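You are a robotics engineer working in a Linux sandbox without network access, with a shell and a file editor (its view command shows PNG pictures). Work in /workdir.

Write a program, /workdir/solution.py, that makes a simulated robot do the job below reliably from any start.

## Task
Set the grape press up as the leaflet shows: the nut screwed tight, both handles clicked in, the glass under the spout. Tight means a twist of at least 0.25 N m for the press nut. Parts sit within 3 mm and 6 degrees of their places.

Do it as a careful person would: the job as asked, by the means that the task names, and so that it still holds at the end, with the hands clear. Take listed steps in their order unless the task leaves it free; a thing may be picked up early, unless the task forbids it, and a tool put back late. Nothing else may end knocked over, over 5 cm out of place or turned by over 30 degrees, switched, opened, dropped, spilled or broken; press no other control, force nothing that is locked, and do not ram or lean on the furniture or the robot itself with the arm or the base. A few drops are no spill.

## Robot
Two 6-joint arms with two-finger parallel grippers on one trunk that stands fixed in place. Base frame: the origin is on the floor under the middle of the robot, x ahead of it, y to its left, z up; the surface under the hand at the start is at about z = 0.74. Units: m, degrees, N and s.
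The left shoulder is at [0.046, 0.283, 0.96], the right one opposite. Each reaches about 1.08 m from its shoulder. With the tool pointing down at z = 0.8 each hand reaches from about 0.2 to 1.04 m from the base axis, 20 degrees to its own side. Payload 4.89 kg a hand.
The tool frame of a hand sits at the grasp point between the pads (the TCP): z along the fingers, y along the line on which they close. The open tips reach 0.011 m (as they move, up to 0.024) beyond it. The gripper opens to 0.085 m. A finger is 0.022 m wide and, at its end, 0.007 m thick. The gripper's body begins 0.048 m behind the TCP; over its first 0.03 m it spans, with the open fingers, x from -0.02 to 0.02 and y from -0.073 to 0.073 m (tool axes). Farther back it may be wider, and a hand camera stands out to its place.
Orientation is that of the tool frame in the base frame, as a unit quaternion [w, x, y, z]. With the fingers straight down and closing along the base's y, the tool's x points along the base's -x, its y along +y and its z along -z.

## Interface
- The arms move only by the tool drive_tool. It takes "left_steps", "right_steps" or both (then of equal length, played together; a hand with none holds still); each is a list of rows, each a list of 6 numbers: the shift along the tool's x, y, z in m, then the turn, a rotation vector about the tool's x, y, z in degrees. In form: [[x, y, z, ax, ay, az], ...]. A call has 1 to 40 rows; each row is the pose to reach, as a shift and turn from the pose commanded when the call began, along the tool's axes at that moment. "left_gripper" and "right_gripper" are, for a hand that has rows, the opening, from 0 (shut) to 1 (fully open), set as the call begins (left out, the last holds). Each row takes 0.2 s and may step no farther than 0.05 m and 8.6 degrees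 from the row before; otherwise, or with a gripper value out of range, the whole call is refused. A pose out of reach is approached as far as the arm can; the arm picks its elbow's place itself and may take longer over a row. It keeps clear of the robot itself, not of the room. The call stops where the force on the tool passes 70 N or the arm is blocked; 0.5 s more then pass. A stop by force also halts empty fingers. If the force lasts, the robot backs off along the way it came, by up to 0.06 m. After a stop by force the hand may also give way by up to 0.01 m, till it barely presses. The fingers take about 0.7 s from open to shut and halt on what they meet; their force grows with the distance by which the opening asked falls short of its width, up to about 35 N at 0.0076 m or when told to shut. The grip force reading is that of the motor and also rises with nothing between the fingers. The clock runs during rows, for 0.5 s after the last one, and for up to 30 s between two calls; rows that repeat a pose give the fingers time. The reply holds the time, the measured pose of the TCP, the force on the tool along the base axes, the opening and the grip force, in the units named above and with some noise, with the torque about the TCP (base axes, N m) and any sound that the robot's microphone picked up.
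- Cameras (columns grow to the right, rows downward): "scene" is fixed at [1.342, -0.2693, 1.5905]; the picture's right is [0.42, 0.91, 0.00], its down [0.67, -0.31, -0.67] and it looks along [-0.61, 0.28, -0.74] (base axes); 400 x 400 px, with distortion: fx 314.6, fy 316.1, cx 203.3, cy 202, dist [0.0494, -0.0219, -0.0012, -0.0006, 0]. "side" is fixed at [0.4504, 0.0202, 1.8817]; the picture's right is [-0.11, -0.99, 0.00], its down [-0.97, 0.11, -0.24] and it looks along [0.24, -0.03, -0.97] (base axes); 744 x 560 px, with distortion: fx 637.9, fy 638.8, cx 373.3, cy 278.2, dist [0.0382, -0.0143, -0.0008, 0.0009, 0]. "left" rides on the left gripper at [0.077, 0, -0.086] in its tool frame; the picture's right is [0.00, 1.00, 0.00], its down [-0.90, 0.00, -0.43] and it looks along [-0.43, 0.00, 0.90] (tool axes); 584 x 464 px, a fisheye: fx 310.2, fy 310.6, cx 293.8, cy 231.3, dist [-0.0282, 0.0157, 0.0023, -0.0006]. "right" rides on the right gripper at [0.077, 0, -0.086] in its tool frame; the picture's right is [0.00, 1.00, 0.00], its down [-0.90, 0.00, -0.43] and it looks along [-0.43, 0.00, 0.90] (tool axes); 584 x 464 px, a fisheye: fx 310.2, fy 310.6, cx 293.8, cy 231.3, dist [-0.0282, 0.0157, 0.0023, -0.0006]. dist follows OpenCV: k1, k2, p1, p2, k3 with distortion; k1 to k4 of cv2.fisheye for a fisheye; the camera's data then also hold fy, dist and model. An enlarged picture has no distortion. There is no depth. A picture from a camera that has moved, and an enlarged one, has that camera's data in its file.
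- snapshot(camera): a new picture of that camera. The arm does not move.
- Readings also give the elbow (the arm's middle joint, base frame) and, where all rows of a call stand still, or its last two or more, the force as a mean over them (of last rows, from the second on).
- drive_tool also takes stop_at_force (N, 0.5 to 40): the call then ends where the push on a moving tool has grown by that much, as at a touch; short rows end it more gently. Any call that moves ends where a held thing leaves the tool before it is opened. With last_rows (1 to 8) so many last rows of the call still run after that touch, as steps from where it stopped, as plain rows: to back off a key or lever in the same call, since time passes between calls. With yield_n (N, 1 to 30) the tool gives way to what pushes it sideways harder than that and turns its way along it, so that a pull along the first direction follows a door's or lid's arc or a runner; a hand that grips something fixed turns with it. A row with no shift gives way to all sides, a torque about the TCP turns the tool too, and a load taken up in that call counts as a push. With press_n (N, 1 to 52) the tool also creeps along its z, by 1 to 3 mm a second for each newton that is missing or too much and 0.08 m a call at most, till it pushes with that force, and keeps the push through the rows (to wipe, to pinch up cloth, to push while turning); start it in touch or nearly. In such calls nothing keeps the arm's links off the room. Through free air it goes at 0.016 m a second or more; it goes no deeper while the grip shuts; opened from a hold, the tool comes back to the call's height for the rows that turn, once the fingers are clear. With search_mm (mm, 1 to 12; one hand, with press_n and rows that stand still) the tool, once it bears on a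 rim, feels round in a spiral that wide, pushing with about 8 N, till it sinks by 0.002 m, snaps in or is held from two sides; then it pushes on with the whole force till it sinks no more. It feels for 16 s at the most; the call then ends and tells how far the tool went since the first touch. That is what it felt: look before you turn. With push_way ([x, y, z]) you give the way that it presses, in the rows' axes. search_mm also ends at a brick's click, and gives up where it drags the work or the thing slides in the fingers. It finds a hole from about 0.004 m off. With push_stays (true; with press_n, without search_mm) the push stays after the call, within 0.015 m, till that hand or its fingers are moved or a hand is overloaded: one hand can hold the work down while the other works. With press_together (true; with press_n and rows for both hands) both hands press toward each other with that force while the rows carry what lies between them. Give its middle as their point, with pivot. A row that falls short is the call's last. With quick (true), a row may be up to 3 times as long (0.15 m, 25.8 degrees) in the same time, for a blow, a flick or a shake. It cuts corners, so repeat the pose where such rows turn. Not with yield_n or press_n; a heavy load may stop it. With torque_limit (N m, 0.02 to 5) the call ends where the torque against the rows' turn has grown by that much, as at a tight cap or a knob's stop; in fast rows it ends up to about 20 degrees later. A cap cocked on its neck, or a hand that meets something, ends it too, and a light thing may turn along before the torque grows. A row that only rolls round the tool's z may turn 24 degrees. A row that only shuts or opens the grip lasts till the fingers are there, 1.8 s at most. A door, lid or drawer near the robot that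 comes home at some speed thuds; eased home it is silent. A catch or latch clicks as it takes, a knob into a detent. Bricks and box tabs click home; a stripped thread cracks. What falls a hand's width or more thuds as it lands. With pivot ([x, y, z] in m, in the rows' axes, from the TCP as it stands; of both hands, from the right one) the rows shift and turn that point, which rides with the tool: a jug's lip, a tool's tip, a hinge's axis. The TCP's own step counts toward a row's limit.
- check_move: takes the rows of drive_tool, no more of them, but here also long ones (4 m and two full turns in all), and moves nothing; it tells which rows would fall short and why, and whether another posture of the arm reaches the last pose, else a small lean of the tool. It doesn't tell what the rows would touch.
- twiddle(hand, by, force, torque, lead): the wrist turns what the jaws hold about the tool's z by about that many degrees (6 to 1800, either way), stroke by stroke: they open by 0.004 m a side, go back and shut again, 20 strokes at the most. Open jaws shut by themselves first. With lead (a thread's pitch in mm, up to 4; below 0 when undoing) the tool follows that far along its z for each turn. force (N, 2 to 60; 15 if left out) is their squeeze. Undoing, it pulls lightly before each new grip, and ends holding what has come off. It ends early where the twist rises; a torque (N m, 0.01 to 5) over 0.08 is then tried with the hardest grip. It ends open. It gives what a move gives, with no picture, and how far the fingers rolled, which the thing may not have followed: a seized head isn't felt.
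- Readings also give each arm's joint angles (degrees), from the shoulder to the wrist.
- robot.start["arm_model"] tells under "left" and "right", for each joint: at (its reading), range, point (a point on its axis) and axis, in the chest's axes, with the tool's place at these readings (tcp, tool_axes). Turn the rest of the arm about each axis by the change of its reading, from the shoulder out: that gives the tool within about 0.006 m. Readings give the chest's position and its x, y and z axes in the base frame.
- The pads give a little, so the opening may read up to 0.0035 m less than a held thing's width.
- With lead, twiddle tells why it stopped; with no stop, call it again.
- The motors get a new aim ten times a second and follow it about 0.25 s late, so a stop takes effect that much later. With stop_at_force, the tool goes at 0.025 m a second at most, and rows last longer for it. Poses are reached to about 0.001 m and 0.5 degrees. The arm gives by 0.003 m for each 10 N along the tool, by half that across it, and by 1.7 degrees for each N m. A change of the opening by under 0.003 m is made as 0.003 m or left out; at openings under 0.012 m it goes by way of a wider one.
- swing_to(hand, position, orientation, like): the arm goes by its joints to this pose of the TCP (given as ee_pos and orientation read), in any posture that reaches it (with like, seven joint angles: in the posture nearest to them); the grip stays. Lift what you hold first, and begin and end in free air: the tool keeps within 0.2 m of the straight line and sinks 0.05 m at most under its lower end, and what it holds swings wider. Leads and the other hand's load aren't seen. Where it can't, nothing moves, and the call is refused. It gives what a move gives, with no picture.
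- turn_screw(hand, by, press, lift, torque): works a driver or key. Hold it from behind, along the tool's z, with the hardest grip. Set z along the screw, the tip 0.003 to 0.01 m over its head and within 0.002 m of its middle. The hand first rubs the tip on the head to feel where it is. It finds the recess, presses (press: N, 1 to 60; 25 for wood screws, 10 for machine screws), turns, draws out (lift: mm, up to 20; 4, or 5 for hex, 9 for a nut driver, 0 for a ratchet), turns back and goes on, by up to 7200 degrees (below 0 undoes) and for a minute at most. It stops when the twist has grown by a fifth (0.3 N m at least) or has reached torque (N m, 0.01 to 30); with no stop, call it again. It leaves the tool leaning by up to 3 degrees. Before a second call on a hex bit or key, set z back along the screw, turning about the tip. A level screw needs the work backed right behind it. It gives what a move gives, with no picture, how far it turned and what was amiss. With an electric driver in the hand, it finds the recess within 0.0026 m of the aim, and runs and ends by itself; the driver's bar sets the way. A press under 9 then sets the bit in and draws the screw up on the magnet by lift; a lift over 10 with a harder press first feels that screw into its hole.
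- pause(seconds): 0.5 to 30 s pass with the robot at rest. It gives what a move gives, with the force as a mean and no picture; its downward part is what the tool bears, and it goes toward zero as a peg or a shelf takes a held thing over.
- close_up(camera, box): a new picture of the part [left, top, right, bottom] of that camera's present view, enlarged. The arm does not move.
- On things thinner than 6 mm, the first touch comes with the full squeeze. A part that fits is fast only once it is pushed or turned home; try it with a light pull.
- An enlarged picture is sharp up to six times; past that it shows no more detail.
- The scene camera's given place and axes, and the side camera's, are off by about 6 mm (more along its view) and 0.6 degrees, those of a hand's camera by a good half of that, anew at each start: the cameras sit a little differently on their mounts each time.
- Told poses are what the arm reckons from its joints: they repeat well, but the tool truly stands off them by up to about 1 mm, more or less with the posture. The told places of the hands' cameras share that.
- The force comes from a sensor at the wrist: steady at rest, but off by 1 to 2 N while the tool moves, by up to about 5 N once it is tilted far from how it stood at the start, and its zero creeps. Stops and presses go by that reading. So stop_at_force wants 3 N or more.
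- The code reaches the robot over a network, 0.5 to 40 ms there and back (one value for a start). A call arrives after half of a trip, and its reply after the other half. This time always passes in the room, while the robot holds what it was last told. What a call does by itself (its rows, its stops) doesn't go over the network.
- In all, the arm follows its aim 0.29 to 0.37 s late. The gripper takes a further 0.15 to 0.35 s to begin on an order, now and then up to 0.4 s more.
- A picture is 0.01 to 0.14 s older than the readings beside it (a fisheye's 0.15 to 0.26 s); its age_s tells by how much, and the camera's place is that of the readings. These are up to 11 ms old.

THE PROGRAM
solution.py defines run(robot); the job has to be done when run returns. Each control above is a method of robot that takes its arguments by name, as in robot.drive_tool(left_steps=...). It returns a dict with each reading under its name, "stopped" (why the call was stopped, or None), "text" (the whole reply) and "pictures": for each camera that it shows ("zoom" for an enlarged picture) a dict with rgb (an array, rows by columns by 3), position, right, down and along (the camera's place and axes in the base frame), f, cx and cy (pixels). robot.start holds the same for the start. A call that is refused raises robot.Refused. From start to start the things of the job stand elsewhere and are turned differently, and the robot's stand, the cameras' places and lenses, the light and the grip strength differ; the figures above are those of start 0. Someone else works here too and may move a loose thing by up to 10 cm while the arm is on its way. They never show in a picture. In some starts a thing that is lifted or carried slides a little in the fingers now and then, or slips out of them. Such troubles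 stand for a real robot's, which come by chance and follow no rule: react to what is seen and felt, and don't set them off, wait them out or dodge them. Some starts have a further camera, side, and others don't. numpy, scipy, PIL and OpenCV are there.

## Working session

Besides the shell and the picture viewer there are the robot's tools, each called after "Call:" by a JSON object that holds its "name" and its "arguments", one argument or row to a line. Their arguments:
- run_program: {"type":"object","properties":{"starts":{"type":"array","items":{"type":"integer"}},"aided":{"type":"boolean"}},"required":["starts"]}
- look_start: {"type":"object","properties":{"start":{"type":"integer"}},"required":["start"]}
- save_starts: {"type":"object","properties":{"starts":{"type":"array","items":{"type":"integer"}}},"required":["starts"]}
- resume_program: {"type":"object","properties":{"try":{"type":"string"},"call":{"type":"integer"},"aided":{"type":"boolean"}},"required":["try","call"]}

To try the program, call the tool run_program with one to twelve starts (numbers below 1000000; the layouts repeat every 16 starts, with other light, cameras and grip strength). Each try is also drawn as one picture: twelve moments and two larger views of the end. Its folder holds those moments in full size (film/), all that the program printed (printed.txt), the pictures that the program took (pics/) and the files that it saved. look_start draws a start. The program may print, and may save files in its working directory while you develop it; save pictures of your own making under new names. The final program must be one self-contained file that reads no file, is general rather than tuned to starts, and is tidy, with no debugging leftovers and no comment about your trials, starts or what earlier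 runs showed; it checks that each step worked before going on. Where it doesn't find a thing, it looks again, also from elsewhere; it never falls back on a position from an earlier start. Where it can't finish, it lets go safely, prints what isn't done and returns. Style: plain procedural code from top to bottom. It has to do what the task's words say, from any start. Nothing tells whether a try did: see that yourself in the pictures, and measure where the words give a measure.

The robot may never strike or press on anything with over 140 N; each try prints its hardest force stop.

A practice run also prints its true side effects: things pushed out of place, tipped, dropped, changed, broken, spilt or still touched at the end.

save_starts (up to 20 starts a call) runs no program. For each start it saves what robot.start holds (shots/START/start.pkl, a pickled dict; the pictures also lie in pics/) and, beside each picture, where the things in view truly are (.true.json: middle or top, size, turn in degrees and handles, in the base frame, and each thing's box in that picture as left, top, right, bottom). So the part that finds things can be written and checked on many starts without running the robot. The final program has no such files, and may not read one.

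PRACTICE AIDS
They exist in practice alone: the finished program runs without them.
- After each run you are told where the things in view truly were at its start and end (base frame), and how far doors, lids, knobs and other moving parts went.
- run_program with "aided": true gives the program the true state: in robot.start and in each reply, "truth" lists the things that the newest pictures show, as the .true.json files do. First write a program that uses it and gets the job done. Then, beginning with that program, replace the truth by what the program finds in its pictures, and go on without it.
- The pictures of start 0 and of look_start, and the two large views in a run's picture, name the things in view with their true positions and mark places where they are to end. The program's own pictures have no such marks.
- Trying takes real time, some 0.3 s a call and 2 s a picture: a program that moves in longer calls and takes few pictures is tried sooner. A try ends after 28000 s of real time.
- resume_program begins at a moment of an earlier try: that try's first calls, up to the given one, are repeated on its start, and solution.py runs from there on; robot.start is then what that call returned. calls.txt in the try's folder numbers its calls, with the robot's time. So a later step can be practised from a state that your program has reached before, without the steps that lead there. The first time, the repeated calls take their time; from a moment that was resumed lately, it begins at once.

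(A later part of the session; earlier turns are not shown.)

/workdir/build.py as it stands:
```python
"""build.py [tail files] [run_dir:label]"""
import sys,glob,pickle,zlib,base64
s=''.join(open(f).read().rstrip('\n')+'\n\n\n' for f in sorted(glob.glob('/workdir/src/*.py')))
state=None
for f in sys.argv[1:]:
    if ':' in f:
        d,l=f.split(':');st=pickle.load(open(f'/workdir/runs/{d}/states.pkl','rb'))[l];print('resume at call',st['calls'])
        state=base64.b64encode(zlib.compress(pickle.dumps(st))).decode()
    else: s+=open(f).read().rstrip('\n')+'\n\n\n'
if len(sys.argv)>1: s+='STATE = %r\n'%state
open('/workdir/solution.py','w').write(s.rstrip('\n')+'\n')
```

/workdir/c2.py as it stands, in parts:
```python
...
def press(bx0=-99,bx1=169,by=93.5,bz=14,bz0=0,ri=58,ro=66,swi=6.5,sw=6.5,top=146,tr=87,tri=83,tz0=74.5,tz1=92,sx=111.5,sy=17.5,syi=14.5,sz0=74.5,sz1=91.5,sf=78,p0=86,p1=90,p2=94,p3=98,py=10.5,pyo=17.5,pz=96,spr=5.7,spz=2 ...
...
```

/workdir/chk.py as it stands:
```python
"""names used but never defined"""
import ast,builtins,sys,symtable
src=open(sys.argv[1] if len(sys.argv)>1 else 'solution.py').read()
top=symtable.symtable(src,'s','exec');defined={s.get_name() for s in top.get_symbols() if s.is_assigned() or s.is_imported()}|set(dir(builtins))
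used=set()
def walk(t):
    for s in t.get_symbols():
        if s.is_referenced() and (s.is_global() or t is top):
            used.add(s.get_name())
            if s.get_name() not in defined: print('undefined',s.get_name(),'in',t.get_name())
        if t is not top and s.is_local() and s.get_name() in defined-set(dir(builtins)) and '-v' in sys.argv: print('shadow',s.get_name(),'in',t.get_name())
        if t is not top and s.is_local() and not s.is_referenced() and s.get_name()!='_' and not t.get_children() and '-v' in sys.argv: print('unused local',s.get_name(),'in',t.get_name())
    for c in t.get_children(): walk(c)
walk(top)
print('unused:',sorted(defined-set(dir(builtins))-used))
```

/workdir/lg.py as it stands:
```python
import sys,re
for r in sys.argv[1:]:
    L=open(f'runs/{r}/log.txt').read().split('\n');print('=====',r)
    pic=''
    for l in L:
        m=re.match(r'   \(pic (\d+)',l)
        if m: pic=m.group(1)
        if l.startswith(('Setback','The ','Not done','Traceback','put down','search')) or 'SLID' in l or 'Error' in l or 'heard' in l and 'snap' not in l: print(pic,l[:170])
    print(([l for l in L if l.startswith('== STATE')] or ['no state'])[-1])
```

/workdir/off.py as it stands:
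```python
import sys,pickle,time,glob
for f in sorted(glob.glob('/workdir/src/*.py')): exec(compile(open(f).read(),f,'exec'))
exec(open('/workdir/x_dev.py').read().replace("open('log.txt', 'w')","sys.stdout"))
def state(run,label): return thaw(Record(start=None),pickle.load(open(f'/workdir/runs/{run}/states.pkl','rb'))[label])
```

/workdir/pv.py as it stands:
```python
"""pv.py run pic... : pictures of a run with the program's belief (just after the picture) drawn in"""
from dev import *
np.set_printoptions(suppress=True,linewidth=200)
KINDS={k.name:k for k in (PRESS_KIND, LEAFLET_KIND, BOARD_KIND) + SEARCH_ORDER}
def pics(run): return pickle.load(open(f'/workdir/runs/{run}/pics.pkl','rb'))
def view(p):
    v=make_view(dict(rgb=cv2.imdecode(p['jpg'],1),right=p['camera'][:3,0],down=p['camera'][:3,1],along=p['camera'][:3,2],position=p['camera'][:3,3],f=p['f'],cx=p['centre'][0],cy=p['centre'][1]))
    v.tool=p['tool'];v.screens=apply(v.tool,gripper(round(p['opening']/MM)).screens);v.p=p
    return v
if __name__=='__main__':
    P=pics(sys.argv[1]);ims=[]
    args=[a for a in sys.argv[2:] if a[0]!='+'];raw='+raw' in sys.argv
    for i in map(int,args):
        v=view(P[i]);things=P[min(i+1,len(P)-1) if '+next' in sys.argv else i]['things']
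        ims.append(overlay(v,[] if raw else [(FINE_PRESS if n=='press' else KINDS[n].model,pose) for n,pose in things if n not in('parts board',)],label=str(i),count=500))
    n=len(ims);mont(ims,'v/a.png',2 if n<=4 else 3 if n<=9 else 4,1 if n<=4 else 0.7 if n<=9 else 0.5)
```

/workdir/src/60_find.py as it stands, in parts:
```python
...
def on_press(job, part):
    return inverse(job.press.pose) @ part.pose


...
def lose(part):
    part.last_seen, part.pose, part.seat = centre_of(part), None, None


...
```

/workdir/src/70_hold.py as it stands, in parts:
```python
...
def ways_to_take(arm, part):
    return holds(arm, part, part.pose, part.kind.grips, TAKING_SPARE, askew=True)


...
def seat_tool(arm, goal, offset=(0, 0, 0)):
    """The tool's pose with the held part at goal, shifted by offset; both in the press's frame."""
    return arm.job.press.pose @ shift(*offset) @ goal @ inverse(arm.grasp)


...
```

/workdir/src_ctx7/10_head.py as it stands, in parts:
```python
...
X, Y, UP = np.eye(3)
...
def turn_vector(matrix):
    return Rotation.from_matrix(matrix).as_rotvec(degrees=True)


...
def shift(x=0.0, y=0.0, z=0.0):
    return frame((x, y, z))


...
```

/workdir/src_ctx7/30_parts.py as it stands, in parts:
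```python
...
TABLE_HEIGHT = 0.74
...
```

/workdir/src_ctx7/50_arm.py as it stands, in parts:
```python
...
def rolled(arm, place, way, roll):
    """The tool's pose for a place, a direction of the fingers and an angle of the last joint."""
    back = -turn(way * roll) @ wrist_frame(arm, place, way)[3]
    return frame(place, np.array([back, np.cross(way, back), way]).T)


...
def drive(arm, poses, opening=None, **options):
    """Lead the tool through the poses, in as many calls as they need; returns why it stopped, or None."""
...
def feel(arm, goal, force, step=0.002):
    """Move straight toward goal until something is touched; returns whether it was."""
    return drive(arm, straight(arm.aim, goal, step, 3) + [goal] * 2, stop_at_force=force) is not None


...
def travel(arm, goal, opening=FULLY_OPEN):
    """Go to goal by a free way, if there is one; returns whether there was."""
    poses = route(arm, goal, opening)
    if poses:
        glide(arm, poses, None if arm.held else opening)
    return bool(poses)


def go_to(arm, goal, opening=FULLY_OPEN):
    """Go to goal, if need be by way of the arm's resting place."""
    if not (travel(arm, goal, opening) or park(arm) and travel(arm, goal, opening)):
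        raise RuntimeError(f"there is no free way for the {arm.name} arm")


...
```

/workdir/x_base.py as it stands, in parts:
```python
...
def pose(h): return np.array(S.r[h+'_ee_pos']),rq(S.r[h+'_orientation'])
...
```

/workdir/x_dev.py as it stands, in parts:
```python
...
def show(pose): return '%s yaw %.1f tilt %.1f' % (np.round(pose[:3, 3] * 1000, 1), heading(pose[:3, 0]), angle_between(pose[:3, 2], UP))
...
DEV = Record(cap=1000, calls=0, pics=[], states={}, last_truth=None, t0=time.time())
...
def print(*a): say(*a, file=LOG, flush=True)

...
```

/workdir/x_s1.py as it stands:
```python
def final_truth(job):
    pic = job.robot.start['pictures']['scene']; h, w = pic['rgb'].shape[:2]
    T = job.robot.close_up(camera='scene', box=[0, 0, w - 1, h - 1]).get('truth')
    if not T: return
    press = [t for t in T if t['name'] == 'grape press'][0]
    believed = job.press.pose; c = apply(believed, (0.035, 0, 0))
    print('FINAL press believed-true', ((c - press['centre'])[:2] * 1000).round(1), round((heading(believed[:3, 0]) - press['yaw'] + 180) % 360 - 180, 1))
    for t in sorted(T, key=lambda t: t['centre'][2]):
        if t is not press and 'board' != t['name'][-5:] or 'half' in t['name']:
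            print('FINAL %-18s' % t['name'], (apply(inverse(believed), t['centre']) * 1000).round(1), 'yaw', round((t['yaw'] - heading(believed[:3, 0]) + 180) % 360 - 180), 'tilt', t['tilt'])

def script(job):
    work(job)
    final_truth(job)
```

```bash
cd /workdir && cat x_s4.py; cat sl.py; python sl.py 2>&1 | tail -40
```

```text
# stress test: the harness lets parts fall on purpose, to practise the recovery
DROPS = {}
plain_bring = bring
def bring(arm, seat, goal):
    job, part = arm.job, arm.held
    number = job.seats.index(seat)
    seed = int(abs(job.robot.start['left_ee_pos'][0]) * 1e4 + abs(job.robot.start['right_ee_pos'][1]) * 1e4) * 100 + number
    chance = np.random.default_rng(seed)
    if number in DROPS or not WANTED(number, chance):
        return plain_bring(arm, seat, goal)
    DROPS[number] = 1
    side = np.sign((part.source - job.press.pose)[1, 3])
    for _ in range(200):
        way = turn((0, 0, chance.uniform(0, 360))) @ turn((chance.uniform(*TILT), 0, 0)) @ -UP
        place = np.array([chance.uniform(0.6, 0.78), job.press.pose[1, 3] + side * chance.uniform(0.2, 0.32), TABLE_HEIGHT + chance.uniform(0.12, 0.2)])
        if travel(arm, rolled(arm, place, way, chance.uniform(-100, 100))):
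            break
    print('HARNESS drops', part.kind.name, show(part.pose))
    arm.held = None
    drive(arm, [arm.aim] * 6, 0.085)
    lose(part)
    raise RuntimeError('harness drop')
TILT = (30, 85)
WANTED = lambda number, chance: chance.random() < 0.45
DEV.cap = 1100
import glob,re,sys
for f in sorted(glob.glob('runs/*/log.txt')):
    if len(sys.argv)>1 and f.split('/')[1][:3]<sys.argv[1]: continue
    L=open(f).read().split('\n');ct={int(l.split()[0]):float(l.split()[1]) for l in open(f.replace('log.txt','calls.txt')) if l[:1].isdigit()}
    for i,l in enumerate(L):
        if 'left the tool' in l and l.startswith('   ['):
            j=max(k for k in range(i) if L[k].startswith('grip ') or k==0)
            mid=[x[:7] for x in L[j+1:i] if not x.startswith('   (pic')]
            g=[x for x in L[:j] if x.startswith('   (pic')]
            gc=int(re.search(r'call (\d+)',g[-1]).group(1)) if g else 0
            c=int(l.split()[0][1:]);nxt=[x for x in L[i+1:i+40] if x.startswith(('found','Setback','refit'))][:2]
            print(f[5:-8],'calls after look',c-gc,'dt',round(ct.get(c,0)-ct.get(gc+2,0),1),re.search(r'row \d+',l).group(0),'thud' in l,mid,[n[:75].replace('Setback: the ','').replace(' has slipped out of the fingers','') for n in nxt])
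014_start0 calls after look 5 dt 6.7 row 9 True [] []
016_start2 calls after look 13 dt 19.2 row 2 True ['in hand', 'press [', 'in hand', 'press [', '   [439', 'touch 1'] ['found handle [ 551.4 -159.5  760.3] yaw 75.8 tilt 90.7 0.8']
016_start2 calls after look 18 dt 56.6 row 4 True ['in hand', 'press [', 'in hand', 'press [', '   [777', 'touch 1', '   [778', 'search ', '   [779', 'touch 1', '   [780', 'search ', 'push 12', 'push 22'] []
016_start3 calls after look 5 dt 6.0 row 7 True [] ['found notched block [ 718.1 -272.8  762.1] yaw 148.2 tilt 87.5 0.84']
019_start18 calls after look 4 dt 4.6 row 9 True [] ['notched block', 'found notched block [761.4 294.4 760.9] yaw 80.8 tilt 178.9 0.71']
019_start18 calls after look 4 dt 5.3 row 11 True [] ['thrust plate', 'found thrust plate [559.2 314.  752.1] yaw 2.1 tilt 0.2 0.7']
019_start18 calls after look 3 dt 1.8 row 8 False [] ['thrust plate', 'found thrust plate [558.5 313.4 751.4] yaw 0.4 tilt 0.1 0.67']
019_start18 calls after look 4 dt 4.6 row 9 True [] ['nut', 'found nut [ 748.  -213.3  750.9] yaw 12.0 tilt 1.7 0.59']
019_start22 calls after look 4 dt 4.3 row 6 True [] ['notched block', 'found notched block [806.1 447.3 761. ] yaw 159.8 tilt 91.0 0.72']
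020_start27 calls after look 3 dt 1.4 row 5 False [] ['half round board', 'found half round board [657.3 260.1 751.8] yaw -29.6 tilt 0.2 0.71']
023_start38 calls after look 6 dt 13.0 row 12 True ['in hand', 'Setback', '== STAT'] ['nut', 'found nut [806.  -92.  767.3] yaw 133.2 tilt 89.1 0.66']
023_start38 calls after look 3 dt 1.7 row 7 False [] ['nut', 'found nut [809.2 -95.5 768. ] yaw 133.4 tilt 90.9 0.67']
023_start38 calls after look 7 dt 14.2 row 20 True ['in hand', 'press ['] ['handle', 'refit handle [764.3 169.1 979.6] yaw 80.6 tilt 0.2 0.76 [0.74 0.78]']
023_start43 calls after look 3 dt 1.8 row 8 False [] ['half round board', 'found half round board [483.1 274.2 751.4] yaw 9.5 tilt 0.9 0.74']
023_start43 calls after look 4 dt 4.4 row 9 True [] ['half round board', 'refit half round board [547.3  46.4 883.5] yaw 175.0 tilt 177.1 0.35 [0.33 ']
023_start46 calls after look 4 dt 5.4 row 13 True [] ['half round board', 'found half round board [ 522.8 -192.8  791.4] yaw 154.1 tilt 128.5 0.67']
023_start46 calls after look 3 dt 1.7 row 8 False [] ['notched block']
```

```bash
cd /workdir && cat > t8.py <<'E'
from off import *
job=state('023_start38','open4');nut=job.nut;print(show(nut.pose),show(job.leaflet.pose),show(job.press.pose))
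import pv
P=pv.pics('023_start38')
nut.pose=[pose for n,pose in [p for p in P if p['call']>=362][0]['things'] if n=='nut'][0];print(show(nut.pose),nut.pose[:3,:3].round(2))
for a in job.arms: a.aim=rolled(a, np.array([0.45, 0.52 * a.side, TABLE_HEIGHT + 0.33]), -UP, 0);a.opening=0.085
for a in job.arms:
    t=time.time();H=ways_to_take(a,nut);print(a.name,len(H),time.time()-t)
    for h in H[:5]: print(round(h.merit,2),h.grip.cost,turn_vector(h.skew[:3,:3]).round(),h.opening)
E
python t8.py
cat > x_s5.py <<'E'
# stress test: the harness lets parts fall over the press on purpose, to practise the recovery
DROPS = {}
plain_bring = bring
def bring(arm, seat, goal):
    job, part = arm.job, arm.held
    number = job.seats.index(seat)
    seed = int(abs(job.robot.start['left_ee_pos'][0]) * 1e4 + abs(job.robot.start['right_ee_pos'][1]) * 1e4) * 100 + number
    chance = np.random.default_rng(seed)
    if number in DROPS or chance.random() > 0.3:
        return plain_bring(arm, seat, goal)
    DROPS[number] = 1
    go_to(arm, seat_tool(arm, goal, seat.way[0]))
    if chance.random() < 0.5:
        share = chance.random()
        feel(arm, seat_tool(arm, goal, seat.way[0] * share + seat.way[1] * (1 - share)), 6, 0.006)
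    else:
        travel(arm, shift(0, arm.side * chance.uniform(0, 0.07), 0.01) @ arm.aim)
    print('HARNESS drops', part.kind.name, show(on_press(job, part)))
    arm.held = None
    drive(arm, [arm.aim] * 6, arm.opening + 0.01)
    lose(part)
    raise RuntimeError('harness drop')
DEV.cap = 1200
E
python build.py x_dev.py x_s1.py x_s5.py; python chk.py
```

```text
[ 894.6 -245.2  745.6] yaw 111.9 tilt 24.9 [925.3 283.  739.5] yaw -3.6 tilt 0.0 [729.7 135.3 739.8] yaw -90.3 tilt 0.1
[ 894.7 -243.5  746.8] yaw 111.3 tilt 24.8 [[-0.36 -0.83  0.42]
 [ 0.92 -0.38  0.03]
 [ 0.14  0.4   0.91]]
left 0 0.12220072746276855
right 12 0.19269204139709473
-4.38 0.96 [-15.   0.   0.] 0.0424
-4.48 0.48 [-15.   0.   0.] 0.0424
-4.49 0.96 [15.  0.  0.] 0.0424
-4.66 0.48 [15.  0.  0.] 0.0424
-5.49 1.96 [-15.   0.   0.] 0.0424
unused: ['ALL_KINDS', 'run']
```

Call:
{"name": "run_program", "arguments": {
  "starts": [50,51,52,54,55,56,57,61],
  "aided": true
}}

```text
start 50: the program ran to its end; ended at 1619 s after 718 calls; force stops 0; side effects: none; picture: runs/024_start50/film.png
truly, at the start (base frame, m): grape press middle [0.647, 0.052, 0.853], turned -1.0 degrees; half round board middle [0.497, 0.238, 0.76], turned 46.0 degrees; half round board middle [0.561, -0.135, 0.766], turned -168.0 degrees; notched block middle [0.81, 0.28, 0.761], turned 48.0 degrees; notched block middle [0.803, -0.204, 0.761], turned 92.0 degrees; notched block middle [0.795, 0.4, 0.761], turned 136.0 degrees; notched block middle [0.716, -0.213, 0.761], turned 91.0 degrees; thrust plate middle [0.543, 0.393, 0.762], turned 166.0 degrees; brass grate middle [0.662, -0.299, 0.771], turned -93.0 degrees; tasting glass middle [0.526, -0.31, 0.778], turned -156.0 degrees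; press nut middle [0.799, -0.327, 0.764], turned 25.0 degrees; press handle middle [0.691, 0.28, 0.761], turned 165.0 degrees; press handle middle [0.745, 0.252, 0.761], turned -169.0 degrees; dark press parts board middle [0.665, -0.229, 0.752], turned -93.0 degrees; pale press parts board middle [0.68, 0.332, 0.754], turned -90.0 degrees
truly, at the end (base frame, m): grape press middle [0.647, 0.052, 0.853], turned -1.0 degrees; half round board middle [0.611, 0.022, 0.884], turned 179.0 degrees; half round board middle [0.612, 0.083, 0.884], turned 0.0 degrees; notched block middle [0.585, 0.053, 0.902], turned -91.0 degrees; notched block middle [0.613, 0.08, 0.915], turned -1.0 degrees; notched block middle [0.612, 0.025, 0.915], turned 179.0 degrees; notched block middle [0.639, 0.052, 0.902], turned 89.0 degrees; thrust plate middle [0.612, 0.053, 0.934], turned 143.0 degrees; brass grate middle [0.704, 0.051, 0.837], turned 0.0 degrees; tasting glass middle [0.745, 0.05, 0.78], turned -156.0 degrees; press nut middle [0.612, 0.052, 0.956], turned -51.0 degrees; press handle middle [0.642, 0.015, 0.979], turned 136.0 degrees; press handle middle [0.582, 0.09, 0.979], turned 152.0 degrees; pale press parts board middle [0.68, 0.332, 0.754], turned -90.0 degrees
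truly, parts that move: blue gift box right outer wall turns from 90 (shut) to 0 (open) degrees: -0 at the start, -0 to -0 on the way, -0 at the end; blue gift box left outer wall turns from 90 (shut) to 0 (open) degrees: -0 at the start, -0 to -0 on the way, -0 at the end; blue gift box left wall top turns from 90 (shut) to 0 (open) degrees: 0 at the start, 0 to 0 on the way, 0 at the end
open 0

start 51: the program ran to its end; ended at 1759 s after 853 calls; force stops 0; side effects: none; picture: runs/024_start51/film.png
truly, at the start (base frame, m): grape press middle [0.63, 0.1, 0.853], turned -90.0 degrees; half round board middle [0.491, 0.363, 0.766], turned -19.0 degrees; half round board middle [0.442, -0.081, 0.754], turned 87.0 degrees; notched block middle [0.62, 0.342, 0.761], turned 73.0 degrees; notched block middle [0.587, -0.093, 0.761], turned -166.0 degrees; notched block middle [0.765, 0.329, 0.761], turned 60.0 degrees; notched block middle [0.726, -0.269, 0.761], turned 157.0 degrees; thrust plate middle [0.517, 0.471, 0.762], turned 115.0 degrees; brass grate middle [0.63, -0.252, 0.771], turned -90.0 degrees; tasting glass middle [0.532, -0.308, 0.778], turned -72.0 degrees; press nut middle [0.76, -0.14, 0.764], turned -115.0 degrees; press handle middle [0.687, 0.314, 0.761], turned 109.0 degrees; press handle middle [0.698, 0.391, 0.761], turned -166.0 degrees; pale press parts board middle [0.63, 0.382, 0.754], turned -90.0 degrees; dark press parts board middle [0.63, -0.182, 0.752], turned -90.0 degrees; press leaflet middle [0.915, 0.295, 0.873], turned -91.0 degrees
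truly, at the end (base frame, m): grape press middle [0.63, 0.1, 0.853], turned -90.0 degrees; half round board middle [0.66, 0.133, 0.884], turned -91.0 degrees; half round board middle [0.599, 0.133, 0.884], turned 90.0 degrees; notched block middle [0.629, 0.087, 0.898], turned 0.0 degrees; notched block middle [0.629, 0.15, 0.902], turned 180.0 degrees; notched block middle [0.545, 0.381, 0.761], turned 1.0 degrees; notched block middle [0.546, -0.147, 0.761], turned -180.0 degrees; thrust plate middle [0.669, 0.438, 0.765], turned -42.0 degrees; brass grate middle [0.63, 0.042, 0.837], turned -90.0 degrees; tasting glass middle [0.532, -0.308, 0.778], turned -72.0 degrees; press nut middle [0.76, -0.14, 0.764], turned -115.0 degrees; press handle middle [0.687, 0.315, 0.761], turned 109.0 degrees; press handle middle [0.705, 0.392, 0.761], turned 24.0 degrees; pale press parts board middle [0.63, 0.382, 0.754], turned -90.0 degrees
truly, parts that move: blue gift box back wall turns from 90 (shut) to 0 (open) degrees: -0 at the start, -0 to -0 on the way, -0 at the end; blue gift box left back ear turns from 90 (shut) to 0 (open) degrees: 0 at the start, 0 to 0 on the way, 0 at the end; blue gift box lid turns from 90 (shut) to 0 (open) degrees: -0 at the start, -0 to -0 on the way, -0 at the end; blue gift box left lid wing turns from 90 (shut) to 0 (open) degrees: 0 at the start, 0 to 0 on the way, 0 at the end
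open 10

start 52: the program ran to its end; ended at 1645 s after 722 calls; force stops 0; side effects: none; picture: runs/024_start52/film.png
truly, at the start (base frame, m): grape press middle [0.78, 0.0, 0.853], turned -90.0 degrees; half round board middle [0.637, 0.224, 0.766], turned -114.0 degrees; half round board middle [0.659, -0.242, 0.766], turned 30.0 degrees; notched block middle [0.845, 0.401, 0.761], turned 47.0 degrees; notched block middle [0.753, -0.235, 0.761], turned -89.0 degrees; notched block middle [0.852, 0.23, 0.761], turned 59.0 degrees; notched block middle [0.834, -0.208, 0.761], turned 151.0 degrees; thrust plate middle [0.592, 0.373, 0.757], turned 98.0 degrees; brass grate middle [0.779, -0.36, 0.771], turned -89.0 degrees; tasting glass middle [0.617, -0.407, 0.773], turned -28.0 degrees; press nut middle [0.934, -0.353, 0.762], turned 141.0 degrees; press handle middle [0.798, 0.316, 0.761], turned 111.0 degrees; press handle middle [0.783, 0.264, 0.761], turned 172.0 degrees
truly, at the end (base frame, m): grape press middle [0.78, 0.0, 0.853], turned -90.0 degrees; half round board middle [0.81, 0.036, 0.884], turned -90.0 degrees; half round board middle [0.75, 0.034, 0.884], turned 90.0 degrees; notched block middle [0.752, 0.036, 0.915], turned -90.0 degrees; notched block middle [0.806, 0.035, 0.915], turned 90.0 degrees; notched block middle [0.78, 0.009, 0.902], turned 180.0 degrees; notched block middle [0.779, 0.062, 0.902], turned 180.0 degrees; thrust plate middle [0.779, 0.036, 0.934], turned 95.0 degrees; brass grate middle [0.78, -0.057, 0.837], turned 90.0 degrees; tasting glass middle [0.78, -0.097, 0.78], turned 83.0 degrees; press nut middle [0.78, 0.035, 0.956], turned -145.0 degrees; press handle middle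 [0.74, 0.008, 0.979], turned -153.0 degrees; press handle middle [0.819, 0.063, 0.979], turned -179.0 degrees
truly, parts that move: blue gift box left inner wall turns from 90 (shut) to 0 (open) degrees: 0 at the start, 0 to 0 on the way, 0 at the end; blue gift box front wall turns from 90 (shut) to 0 (open) degrees: 0 at the start, 0 to 0 on the way, 0 at the end; blue gift box right front ear turns from 90 (shut) to 0 (open) degrees: -0 at the start, -0 to -0 on the way, -0 at the end; blue gift box left front ear turns from 90 (shut) to 0 (open) degrees: -0 at the start, -0 to -0 on the way, -0 at the end
open 0

start 54: the program ran to its end; ended at 1470 s after 658 calls; force stops 0; side effects: none; picture: runs/024_start54/film.png
truly, at the start (base frame, m): grape press middle [0.73, 0.1, 0.853], turned -90.0 degrees; half round board middle [0.621, 0.336, 0.766], turned -91.0 degrees; half round board middle [0.607, -0.129, 0.766], turned -147.0 degrees; notched block middle [0.816, 0.47, 0.761], turned 145.0 degrees; notched block middle [0.707, -0.18, 0.761], turned 75.0 degrees; notched block middle [0.885, 0.295, 0.749], turned -101.0 degrees; notched block middle [0.854, -0.109, 0.761], turned 131.0 degrees; thrust plate middle [0.619, 0.469, 0.762], turned -115.0 degrees; brass grate middle [0.737, -0.262, 0.771], turned -90.0 degrees; tasting glass middle [0.603, -0.26, 0.778], turned 37.0 degrees; press nut middle [0.9, -0.243, 0.758], turned -68.0 degrees; press handle middle [0.795, 0.37, 0.761], turned 89.0 degrees; press handle middle [0.822, 0.318, 0.761], turned 76.0 degrees; pale press parts board middle [0.721, 0.392, 0.754], turned -91.0 degrees; dark press parts board middle [0.737, -0.192, 0.752], turned -90.0 degrees
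truly, at the end (base frame, m): grape press middle [0.73, 0.101, 0.853], turned -90.0 degrees; half round board middle [0.761, 0.136, 0.884], turned -90.0 degrees; half round board middle [0.701, 0.136, 0.884], turned 90.0 degrees; notched block middle [0.703, 0.136, 0.915], turned 90.0 degrees; notched block middle [0.757, 0.135, 0.915], turned 90.0 degrees; notched block middle [0.731, 0.109, 0.902], turned 180.0 degrees; notched block middle [0.73, 0.163, 0.902], turned 180.0 degrees; thrust plate middle [0.73, 0.135, 0.934], turned -147.0 degrees; brass grate middle [0.73, 0.044, 0.837], turned -90.0 degrees; tasting glass middle [0.73, 0.003, 0.78], turned 128.0 degrees; press nut middle [0.73, 0.136, 0.956], turned 42.0 degrees; press handle middle [0.766, 0.168, 0.979], turned 80.0 degrees; press handle middle [0.695, 0.103, 0.979], turned 65.0 degrees; pale press parts board middle [0.721, 0.392, 0.754], turned -91.0 degrees
truly, parts that move: blue gift box left inner wall turns from 90 (shut) to 0 (open) degrees: 0 at the start, 0 to 0 on the way, 0 at the end
open 0

start 55: the program ran to its end; ended at 1718 s after 732 calls; force stops 0; side effects: none; picture: runs/024_start55/film.png
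truly, at the start (base frame, m): grape press middle [0.687, -0.034, 0.853], turned -177.0 degrees; half round board middle [0.638, 0.2, 0.766], turned -149.0 degrees; half round board middle [0.634, -0.311, 0.766], turned 123.0 degrees; notched block middle [0.749, 0.215, 0.761], turned 84.0 degrees; notched block middle [0.885, -0.454, 0.761], turned -117.0 degrees; notched block middle [0.864, 0.097, 0.76], turned -86.0 degrees; notched block middle [0.879, -0.244, 0.761], turned 96.0 degrees; thrust plate middle [0.631, 0.337, 0.761], turned 141.0 degrees; brass grate middle [0.749, -0.412, 0.771], turned -87.0 degrees; tasting glass middle [0.638, -0.459, 0.778], turned -22.0 degrees; press nut middle [0.758, -0.243, 0.764], turned -94.0 degrees; press handle middle [0.885, 0.234, 0.761], turned 77.0 degrees; press handle middle [0.909, 0.168, 0.761], turned 155.0 degrees; pale press parts board middle [0.78, 0.232, 0.754], turned -90.0 degrees; dark press parts board middle [0.745, -0.342, 0.752], turned -87.0 degrees
truly, at the end (base frame, m): grape press middle [0.688, -0.034, 0.853], turned -177.0 degrees; half round board middle [0.724, -0.062, 0.884], turned -177.0 degrees; half round board middle [0.719, -0.002, 0.884], turned 3.0 degrees; notched block middle [0.749, -0.03, 0.902], turned -88.0 degrees; notched block middle [0.721, -0.004, 0.915], turned -177.0 degrees; notched block middle [0.696, -0.033, 0.902], turned -87.0 degrees; notched block middle [0.724, -0.057, 0.915], turned -178.0 degrees; thrust plate middle [0.722, -0.031, 0.934], turned 127.0 degrees; brass grate middle [0.63, -0.037, 0.837], turned 4.0 degrees; tasting glass middle [0.59, -0.039, 0.78], turned -6.0 degrees; press nut middle [0.722, -0.032, 0.956], turned -52.0 degrees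; press handle middle [0.752, -0.07, 0.979], turned 155.0 degrees; press handle middle [0.693, 0.006, 0.979], turned 149.0 degrees
open 0

start 56: the program ran to its end; ended at 1367 s after 622 calls; force stops 0; side effects: none; picture: runs/024_start56/film.png
truly, at the start (base frame, m): grape press middle [0.671, 0.059, 0.853], turned -9.0 degrees; half round board middle [0.623, 0.266, 0.766], turned -179.0 degrees; half round board middle [0.579, -0.144, 0.766], turned -91.0 degrees; notched block middle [0.842, 0.227, 0.761], turned 178.0 degrees; notched block middle [0.695, -0.174, 0.761], turned -85.0 degrees; notched block middle [0.76, 0.277, 0.761], turned -90.0 degrees; notched block middle [0.754, -0.154, 0.761], turned -112.0 degrees; thrust plate middle [0.659, 0.393, 0.762], turned -111.0 degrees; brass grate middle [0.73, -0.296, 0.771], turned -85.0 degrees; tasting glass middle [0.553, -0.304, 0.766], turned -153.0 degrees; press nut middle [0.888, -0.236, 0.758], turned -116.0 degrees; press handle middle [0.82, 0.431, 0.761], turned -146.0 degrees; press handle middle [0.72, 0.265, 0.761], turned 142.0 degrees; dark press parts board middle [0.725, -0.226, 0.752], turned -85.0 degrees; pale press parts board middle [0.73, 0.332, 0.754], turned -90.0 degrees
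truly, at the end (base frame, m): grape press middle [0.671, 0.059, 0.853], turned -9.0 degrees; half round board middle [0.632, 0.035, 0.884], turned 171.0 degrees; half round board middle [0.641, 0.094, 0.884], turned -10.0 degrees; notched block middle [0.633, 0.038, 0.915], turned 170.0 degrees; notched block middle [0.61, 0.069, 0.902], turned -99.0 degrees; notched block middle [0.664, 0.06, 0.902], turned -99.0 degrees; notched block middle [0.641, 0.092, 0.915], turned 170.0 degrees; thrust plate middle [0.636, 0.065, 0.934], turned 40.0 degrees; brass grate middle [0.728, 0.049, 0.837], turned 171.0 degrees; tasting glass middle [0.769, 0.043, 0.78], turned 155.0 degrees; press nut middle [0.637, 0.064, 0.956], turned 115.0 degrees; press handle middle [0.657, 0.021, 0.979], turned -177.0 degrees; press handle middle [0.616, 0.108, 0.979], turned 51.0 degrees
truly, parts that move: blue gift box left lid wing turns from 90 (shut) to 0 (open) degrees: 0 at the start, 0 to 0 on the way, 0 at the end; blue gift box left back ear turns from 90 (shut) to 0 (open) degrees: 0 at the start, 0 to 0 on the way, 0 at the end
open 0

start 57: the program ran to its end; ended at 2714 s after 1201 calls; force stops 0; side effects: none; picture: runs/024_start57/film.png
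truly, at the start (base frame, m): grape press middle [0.68, -0.05, 0.853], turned -90.0 degrees; half round board middle [0.559, 0.188, 0.766], turned -91.0 degrees; half round board middle [0.511, -0.31, 0.763], turned -174.0 degrees; notched block middle [0.634, 0.19, 0.761], turned -91.0 degrees; notched block middle [0.651, -0.314, 0.761], turned 121.0 degrees; notched block middle [0.777, 0.316, 0.761], turned -172.0 degrees; notched block middle [0.731, -0.25, 0.761], turned -100.0 degrees; thrust plate middle [0.538, 0.341, 0.762], turned 82.0 degrees; brass grate middle [0.679, -0.408, 0.771], turned -88.0 degrees; tasting glass middle [0.51, -0.453, 0.766], turned 52.0 degrees; press nut middle [0.811, -0.426, 0.764], turned -176.0 degrees; press handle middle [0.727, 0.159, 0.761], turned 122.0 degrees; press handle middle [0.681, 0.248, 0.761], turned -173.0 degrees; pale press parts board middle [0.66, 0.244, 0.754], turned -91.0 degrees; dark press parts board middle [0.677, -0.338, 0.752], turned -88.0 degrees; press leaflet middle [0.958, 0.083, 0.873], turned -90.0 degrees
truly, at the end (base frame, m): grape press middle [0.68, -0.05, 0.853], turned -90.0 degrees; half round board middle [0.71, -0.015, 0.884], turned -90.0 degrees; half round board middle [0.649, -0.015, 0.884], turned 90.0 degrees; notched block middle [0.68, -0.042, 0.902], turned 0.0 degrees; notched block middle [0.68, 0.012, 0.902], turned 179.0 degrees; notched block middle [0.653, -0.015, 0.915], turned 90.0 degrees; notched block middle [0.707, -0.015, 0.915], turned -89.0 degrees; thrust plate middle [0.679, -0.015, 0.934], turned 54.0 degrees; brass grate middle [0.68, -0.107, 0.837], turned 90.0 degrees; tasting glass middle [0.676, -0.171, 0.78], turned -143.0 degrees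; press nut middle [0.68, -0.015, 0.956], turned -120.0 degrees; press handle middle [0.656, -0.056, 0.979], turned -39.0 degrees; press handle middle [0.704, 0.027, 0.979], turned 158.0 degrees; dark press parts board middle [0.677, -0.338, 0.752], turned -88.0 degrees; press leaflet middle [0.999, 0.08, 0.873], turned -99.0 degrees; pale press parts board middle [0.66, 0.244, 0.754], turned -91.0 degrees
s > DEV.cap: raise ValueError('call cap')
                            ^^^^^^^^^^^^^^^^^^^^^^^^^^^^
ValueError: call cap

start 61: the program ran to its end; ended at 944 s after 468 calls; force stops 0; side effects: none; picture: runs/024_start61/film.png
truly, at the start (base frame, m): grape press middle [0.63, 0.1, 0.853], turned -90.0 degrees; half round board middle [0.446, 0.265, 0.76], turned 103.0 degrees; half round board middle [0.492, -0.092, 0.766], turned 89.0 degrees; notched block middle [0.668, 0.343, 0.761], turned -18.0 degrees; notched block middle [0.77, -0.047, 0.76], turned -121.0 degrees; notched block middle [0.792, 0.303, 0.749], turned 97.0 degrees; notched block middle [0.708, -0.138, 0.761], turned 158.0 degrees; thrust plate middle [0.446, 0.494, 0.758], turned 6.0 degrees; brass grate middle [0.63, -0.252, 0.771], turned -90.0 degrees; tasting glass middle [0.458, -0.246, 0.766], turned -108.0 degrees; press nut middle [0.75, -0.237, 0.764], turned -177.0 degrees; press handle middle [0.646, 0.438, 0.761], turned 161.0 degrees; press handle middle [0.578, 0.43, 0.761], turned -178.0 degrees; dark press parts board middle [0.63, -0.182, 0.752], turned -90.0 degrees; pale press parts board middle [0.613, 0.394, 0.754], turned -88.0 degrees
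truly, at the end (base frame, m): grape press middle [0.63, 0.1, 0.853], turned -90.0 degrees; half round board middle [0.446, 0.265, 0.76], turned 103.0 degrees; half round board middle [0.492, -0.092, 0.766], turned 89.0 degrees; notched block middle [0.668, 0.343, 0.761], turned -18.0 degrees; notched block middle [0.77, -0.047, 0.76], turned -121.0 degrees; notched block middle [0.792, 0.303, 0.749], turned 97.0 degrees; notched block middle [0.708, -0.138, 0.761], turned 158.0 degrees; thrust plate middle [0.446, 0.494, 0.758], turned 6.0 degrees; brass grate middle [0.628, 0.03, 0.84], turned -90.0 degrees; tasting glass middle [0.458, -0.246, 0.766], turned -108.0 degrees; press nut middle [0.75, -0.237, 0.764], turned -177.0 degrees; press handle middle [0.646, 0.438, 0.761], turned 161.0 degrees; press handle middle [0.578, 0.43, 0.761], turned -178.0 degrees; pale press parts board middle [0.613, 0.394, 0.754], turned -88.0 degrees
open 12
```

```bash
cd /workdir; sed -i "s/'put down','search'/'put down','search','HARNESS','found on'/" lg.py; python lg.py 024_start50 024_start52 024_start54 024_start55 024_start56 | cut -c1-130
```

```text
===== 024_start50
42 HARNESS drops half round board [ -0.1 -37.1 249.2] yaw 0.2 tilt 0.1
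42 Setback: harness drop
51 The half round board isn't in its place.
61 found on the press half round board [612.1  53.8 890.3] yaw 0.9 tilt 149.4 0.73
97 HARNESS drops notched block [-25.9  13.9 252.3] yaw -90.1 tilt 0.3
97 Setback: harness drop
106 The notched block isn't in its place.
142 HARNESS drops thrust plate [  0.    0.2 247.3] yaw -19.8 tilt 0.2
142 Setback: harness drop
169 HARNESS drops handle [-30.2  37.1 268.7] yaw 159.7 tilt 0.1
169 Setback: harness drop
194 HARNESS drops glass [153.3  -0.1  67.5] yaw -19.9 tilt 0.1
194 Setback: harness drop
211 The glass isn't in its place.
== STATE open0 call 681 t 1554.8 real 1388 cpu 225
===== 024_start52
52 HARNESS drops half round board [ 25.  -13.5 251. ] yaw 179.7 tilt 0.1
52    [132 drive_tool:  | ['heard: thud']]
52 Setback: harness drop
63 found on the press half round board [772.7  -0.9 881.9] yaw 83.4 tilt 15.6 0.7
77 HARNESS drops notched block [ 27.2   0.3 212.6] yaw -89.9 tilt 0.1
77 Setback: harness drop
86 The notched block isn't in its place.
92 found on the press notched block [760.8  26.  890.8] yaw 92.1 tilt 28.8 0.47
114 in hand [-0.5 -0.1 -0.3 -0.0 0.1 0.6] 0.56  [-1.4 -0.1 -0.4 -0.0 -0.1 0.6] 0.87 SLID
124    [307 drive_tool: stopped in row 7 (right hand): the held thing left the tool | ['heard: thud']]
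124 Setback: the notched block has slipped out of the fingers
134    [337 drive_tool: stopped in row 28 (left hand): the held thing left the tool | ['heard: thud']]
134 Setback: the notched block has slipped out of the fingers
173 HARNESS drops thrust plate [ -0.3  -0.2 250. ] yaw 80.2 tilt 0.0
173 Setback: harness drop
== STATE open0 call 702 t 1615.5 real 1558 cpu 333
===== 024_start54
68 HARNESS drops notched block [ 56.6   0.8 251.9] yaw -89.8 tilt 0.2
68 Setback: harness drop
77 The notched block isn't in its place.
83 found on the press notched block [718.   73.7 896.6] yaw -11.8 tilt 2.4 0.82
107 HARNESS drops notched block [ -0.2  27.4 239.6] yaw -0.0 tilt 0.5
107 Setback: harness drop
118 HARNESS drops notched block [ -0.1 -26.3 200.9] yaw -180.0 tilt 0.1
118 Setback: harness drop
127 The notched block isn't in its place.
153 in hand [0.2 0.0 0.0 0.1 -0.8 1.5] 0.41  [1.7 0.1 2.1 0.2 1.2 1.6] 0.69 SLID
153 HARNESS drops nut [ -0.1  -0.  238.2] yaw -0.1 tilt 0.4
153 Setback: harness drop
182 HARNESS drops handle [-31.8  36.2 276.1] yaw 162.2 tilt 0.3
182 Setback: harness drop
== STATE open0 call 638 t 1436.8 real 1226 cpu 156
===== 024_start55
42 HARNESS drops half round board [  4.5  81.  250.3] yaw 0.2 tilt 0.4
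42    [103 drive_tool:  | ['heard: thud']]
42 Setback: harness drop
109 HARNESS drops notched block [ -0.4  27.  190.4] yaw -0.0 tilt 0.1
109 Setback: harness drop
140 HARNESS drops nut [  2.4  38.9 263.9] yaw 0.4 tilt 0.1
140 Setback: harness drop
149 The nut isn't in its place.
182 put down handle [695.4 197.8 761.1] yaw 6.6 tilt 90.1
198 Setback: the handle has slipped out of the fingers
206 HARNESS drops handle [-27.6  39.3 278.3] yaw -40.5 tilt 0.2
206 Setback: harness drop
== STATE open0 call 704 t 1670.3 real 1545 cpu 331
===== 024_start56
102 HARNESS drops thrust plate [ -8.2  52.4 263.8] yaw -19.7 tilt 0.3
102 Setback: harness drop
137 in hand [0.1 -0.0 0.1 -0.1 -0.3 -0.2] 0.49  [0.4 -0.1 3.5 -0.1 1.3 -0.4] 0.8 SLID
150 put down handle [643.1 297.  761.3] yaw 152.1 tilt 90.2
154 HARNESS drops handle [-27.   38.8 279.7] yaw 49.4 tilt 0.2
154 Setback: harness drop
== STATE open0 call 593 t 1317.0 real 1157 cpu 132
```

```bash
cd /workdir && python lg.py 024_start51 024_start57 024_start61 | cut -c1-130
```

```text
===== 024_start51
78 HARNESS drops half round board [ -0.4 -14.2 234.9] yaw -179.8 tilt 0.2
78 Setback: harness drop
87 The half round board isn't in its place.
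93 found on the press half round board [624.9 118.6 877.5] yaw 85.7 tilt 12.7 0.73
147 HARNESS drops thrust plate [-39.9  -0.4 262.7] yaw 79.9 tilt 0.2
147    [353 drive_tool:  | ['heard: thud']]
147 Setback: harness drop
156 The notched block isn't in its place.
156 The notched block isn't in its place.
156 The notched block isn't in its place.
156 The notched block isn't in its place.
156 The thrust plate isn't in its place.
162 found on the press notched block [603.7 121.6 915.5] yaw 89.6 tilt 0.2 0.79
165 put down notched block [545.4 381.5 763. ] yaw 0.0 tilt 0.2
177 Setback: the notched block doesn't go in
179 put down notched block [ 545.1 -147.3  760.9] yaw 179.9 tilt 0.2
188 The half round board isn't in its place.
224 Setback: no loose half round board is to be seen
250 Setback: no loose half round board is to be seen
276 Setback: no loose half round board is to be seen
302 Setback: no loose half round board is to be seen
328 Setback: no loose half round board is to be seen
354 Setback: no loose half round board is to be seen
380 Setback: no loose half round board is to be seen
380 Not done: the half round board isn't in its place.
380 Not done: the notched block isn't in its place.
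380 Not done: the notched block isn't in its place.
380 Not done: the notched block isn't in its place.
380 Not done: the notched block isn't in its place.
380 Not done: the thrust plate isn't in its place.
380 Not done: the nut isn't in its place.
380 Not done: the handle isn't in its place.
380 Not done: the handle isn't in its place.
380 Not done: the glass isn't in its place.
== STATE setback10 call 851 t 1726.8 real 2067 cpu 858
===== 024_start57
32    [76 drive_tool: stopped in row 18 (right hand): the held thing left the tool | ['heard: thud']]
32 Setback: the grate has slipped out of the fingers
46 Setback: the fingers didn't get round the grate
49 Setback: the fingers didn't get round the grate
58 Setback: the fingers didn't get round the grate
69 Setback: the fingers didn't get round the grate
93 HARNESS drops half round board [ -0.1 -13.9 212.4] yaw -179.8 tilt 0.1
93 Setback: harness drop
102 The half round board isn't in its place.
108 found on the press half round board [667.7 -19.3 897.6] yaw -89.9 tilt 179.6 0.69
132 HARNESS drops notched block [ 17.1   0.2 251.9] yaw -90.0 tilt 0.3
132 Setback: harness drop
141 The notched block isn't in its place.
160 Setback: the notched block has slipped out of the fingers
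204 Setback: the notched block doesn't go in
206 put down notched block [616.9 210.3 761.1] yaw -0.1 tilt 0.2
237 Setback: no loose notched block is to be seen
250 in hand [0.2 -0.2 0.1 -0.0 -1.0 0.4] 0.53  [0.7 0.1 -4.8 0.0 -7.2 -0.2] 0.65 [-0.9 0.1 -5.8 0.0 -11.3 -0.1] 0.86 SLID
252 in hand [0.0 -0.1 -0.0 -0.0 0.2 0.2] 0.12 [5.6 0.1 -5.1 0.0 0.2 -0.9] 0.42 SLID [8.4 -0.1 -6.4 -0.0 -13.2 0.3] 0.72 SLID
253 Setback: the notched block doesn't go in
254 in hand [0.1 -0.1 0.0 -0.0 -0.1 -0.1] 0.3  [-4.4 0.0 -1.3 0.0 6.4 -0.7] 0.68 SLID
255 put down notched block [616.4 210.4 766.3] yaw -179.8 tilt 0.2
264 The notched block isn't in its place.
270 found on the press notched block [660.3 -30.3 918.1] yaw 173.8 tilt 23.6 0.74
273 put down notched block [ 589.9 -304.8  762.1] yaw 180.0 tilt 0.2
333 HARNESS drops handle [-49.8  24.  296. ] yaw 150.0 tilt 0.1
333    [945 drive_tool:  | ['heard: thud']]
333 Setback: harness drop
342 The handle isn't in its place.
375 put down handle [574.5 211.9 760. ] yaw 128.3 tilt 90.2
379 HARNESS drops handle [ 41.6 -23.6 280.8] yaw -119.7 tilt 0.4
379 Setback: harness drop
392 HARNESS drops glass [178.2   0.3  83.7] yaw 180.0 tilt 0.3
392 Setback: harness drop
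405 The glass isn't in its place.
427 The glass isn't in its place.
427 Setback: a part has to be set again
438 Setback: the glass doesn't lift well
438 Traceback (most recent call last):
438     if DEV.calls > DEV.cap: raise ValueError('call cap')
438 ValueError: call cap
== STATE crash call 1201 t 2713.9 real 2169 cpu 536
===== 024_start61
32 HARNESS drops grate [105.8   0.4 178.7] yaw 0.0 tilt 0.3
32    [78 drive_tool:  | ['heard: thud']]
32 Setback: harness drop
41 The grate isn't in its place.
69 Setback: no loose grate is to be seen
93 Setback: no loose grate is to be seen
117 Setback: no loose grate is to be seen
124 found on the press grate [564.2 239.7 975.6] yaw -107.5 tilt 139.9 0.43
148 Setback: no loose grate is to be seen
175 Setback: no loose grate is to be seen
199 Setback: no loose grate is to be seen
223 Setback: no loose grate is to be seen
223 Not done: the grate isn't in its place.
223 Not done: the half round board isn't in its place.
223 Not done: the half round board isn't in its place.
223 Not done: the notched block isn't in its place.
223 Not done: the notched block isn't in its place.
223 Not done: the notched block isn't in its place.
223 Not done: the notched block isn't in its place.
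223 Not done: the thrust plate isn't in its place.
223 Not done: the nut isn't in its place.
223 Not done: the handle isn't in its place.
223 Not done: the handle isn't in its place.
223 Not done: the glass isn't in its place.
== STATE setback8 call 466 t 936.9 real 1039 cpu 244
```

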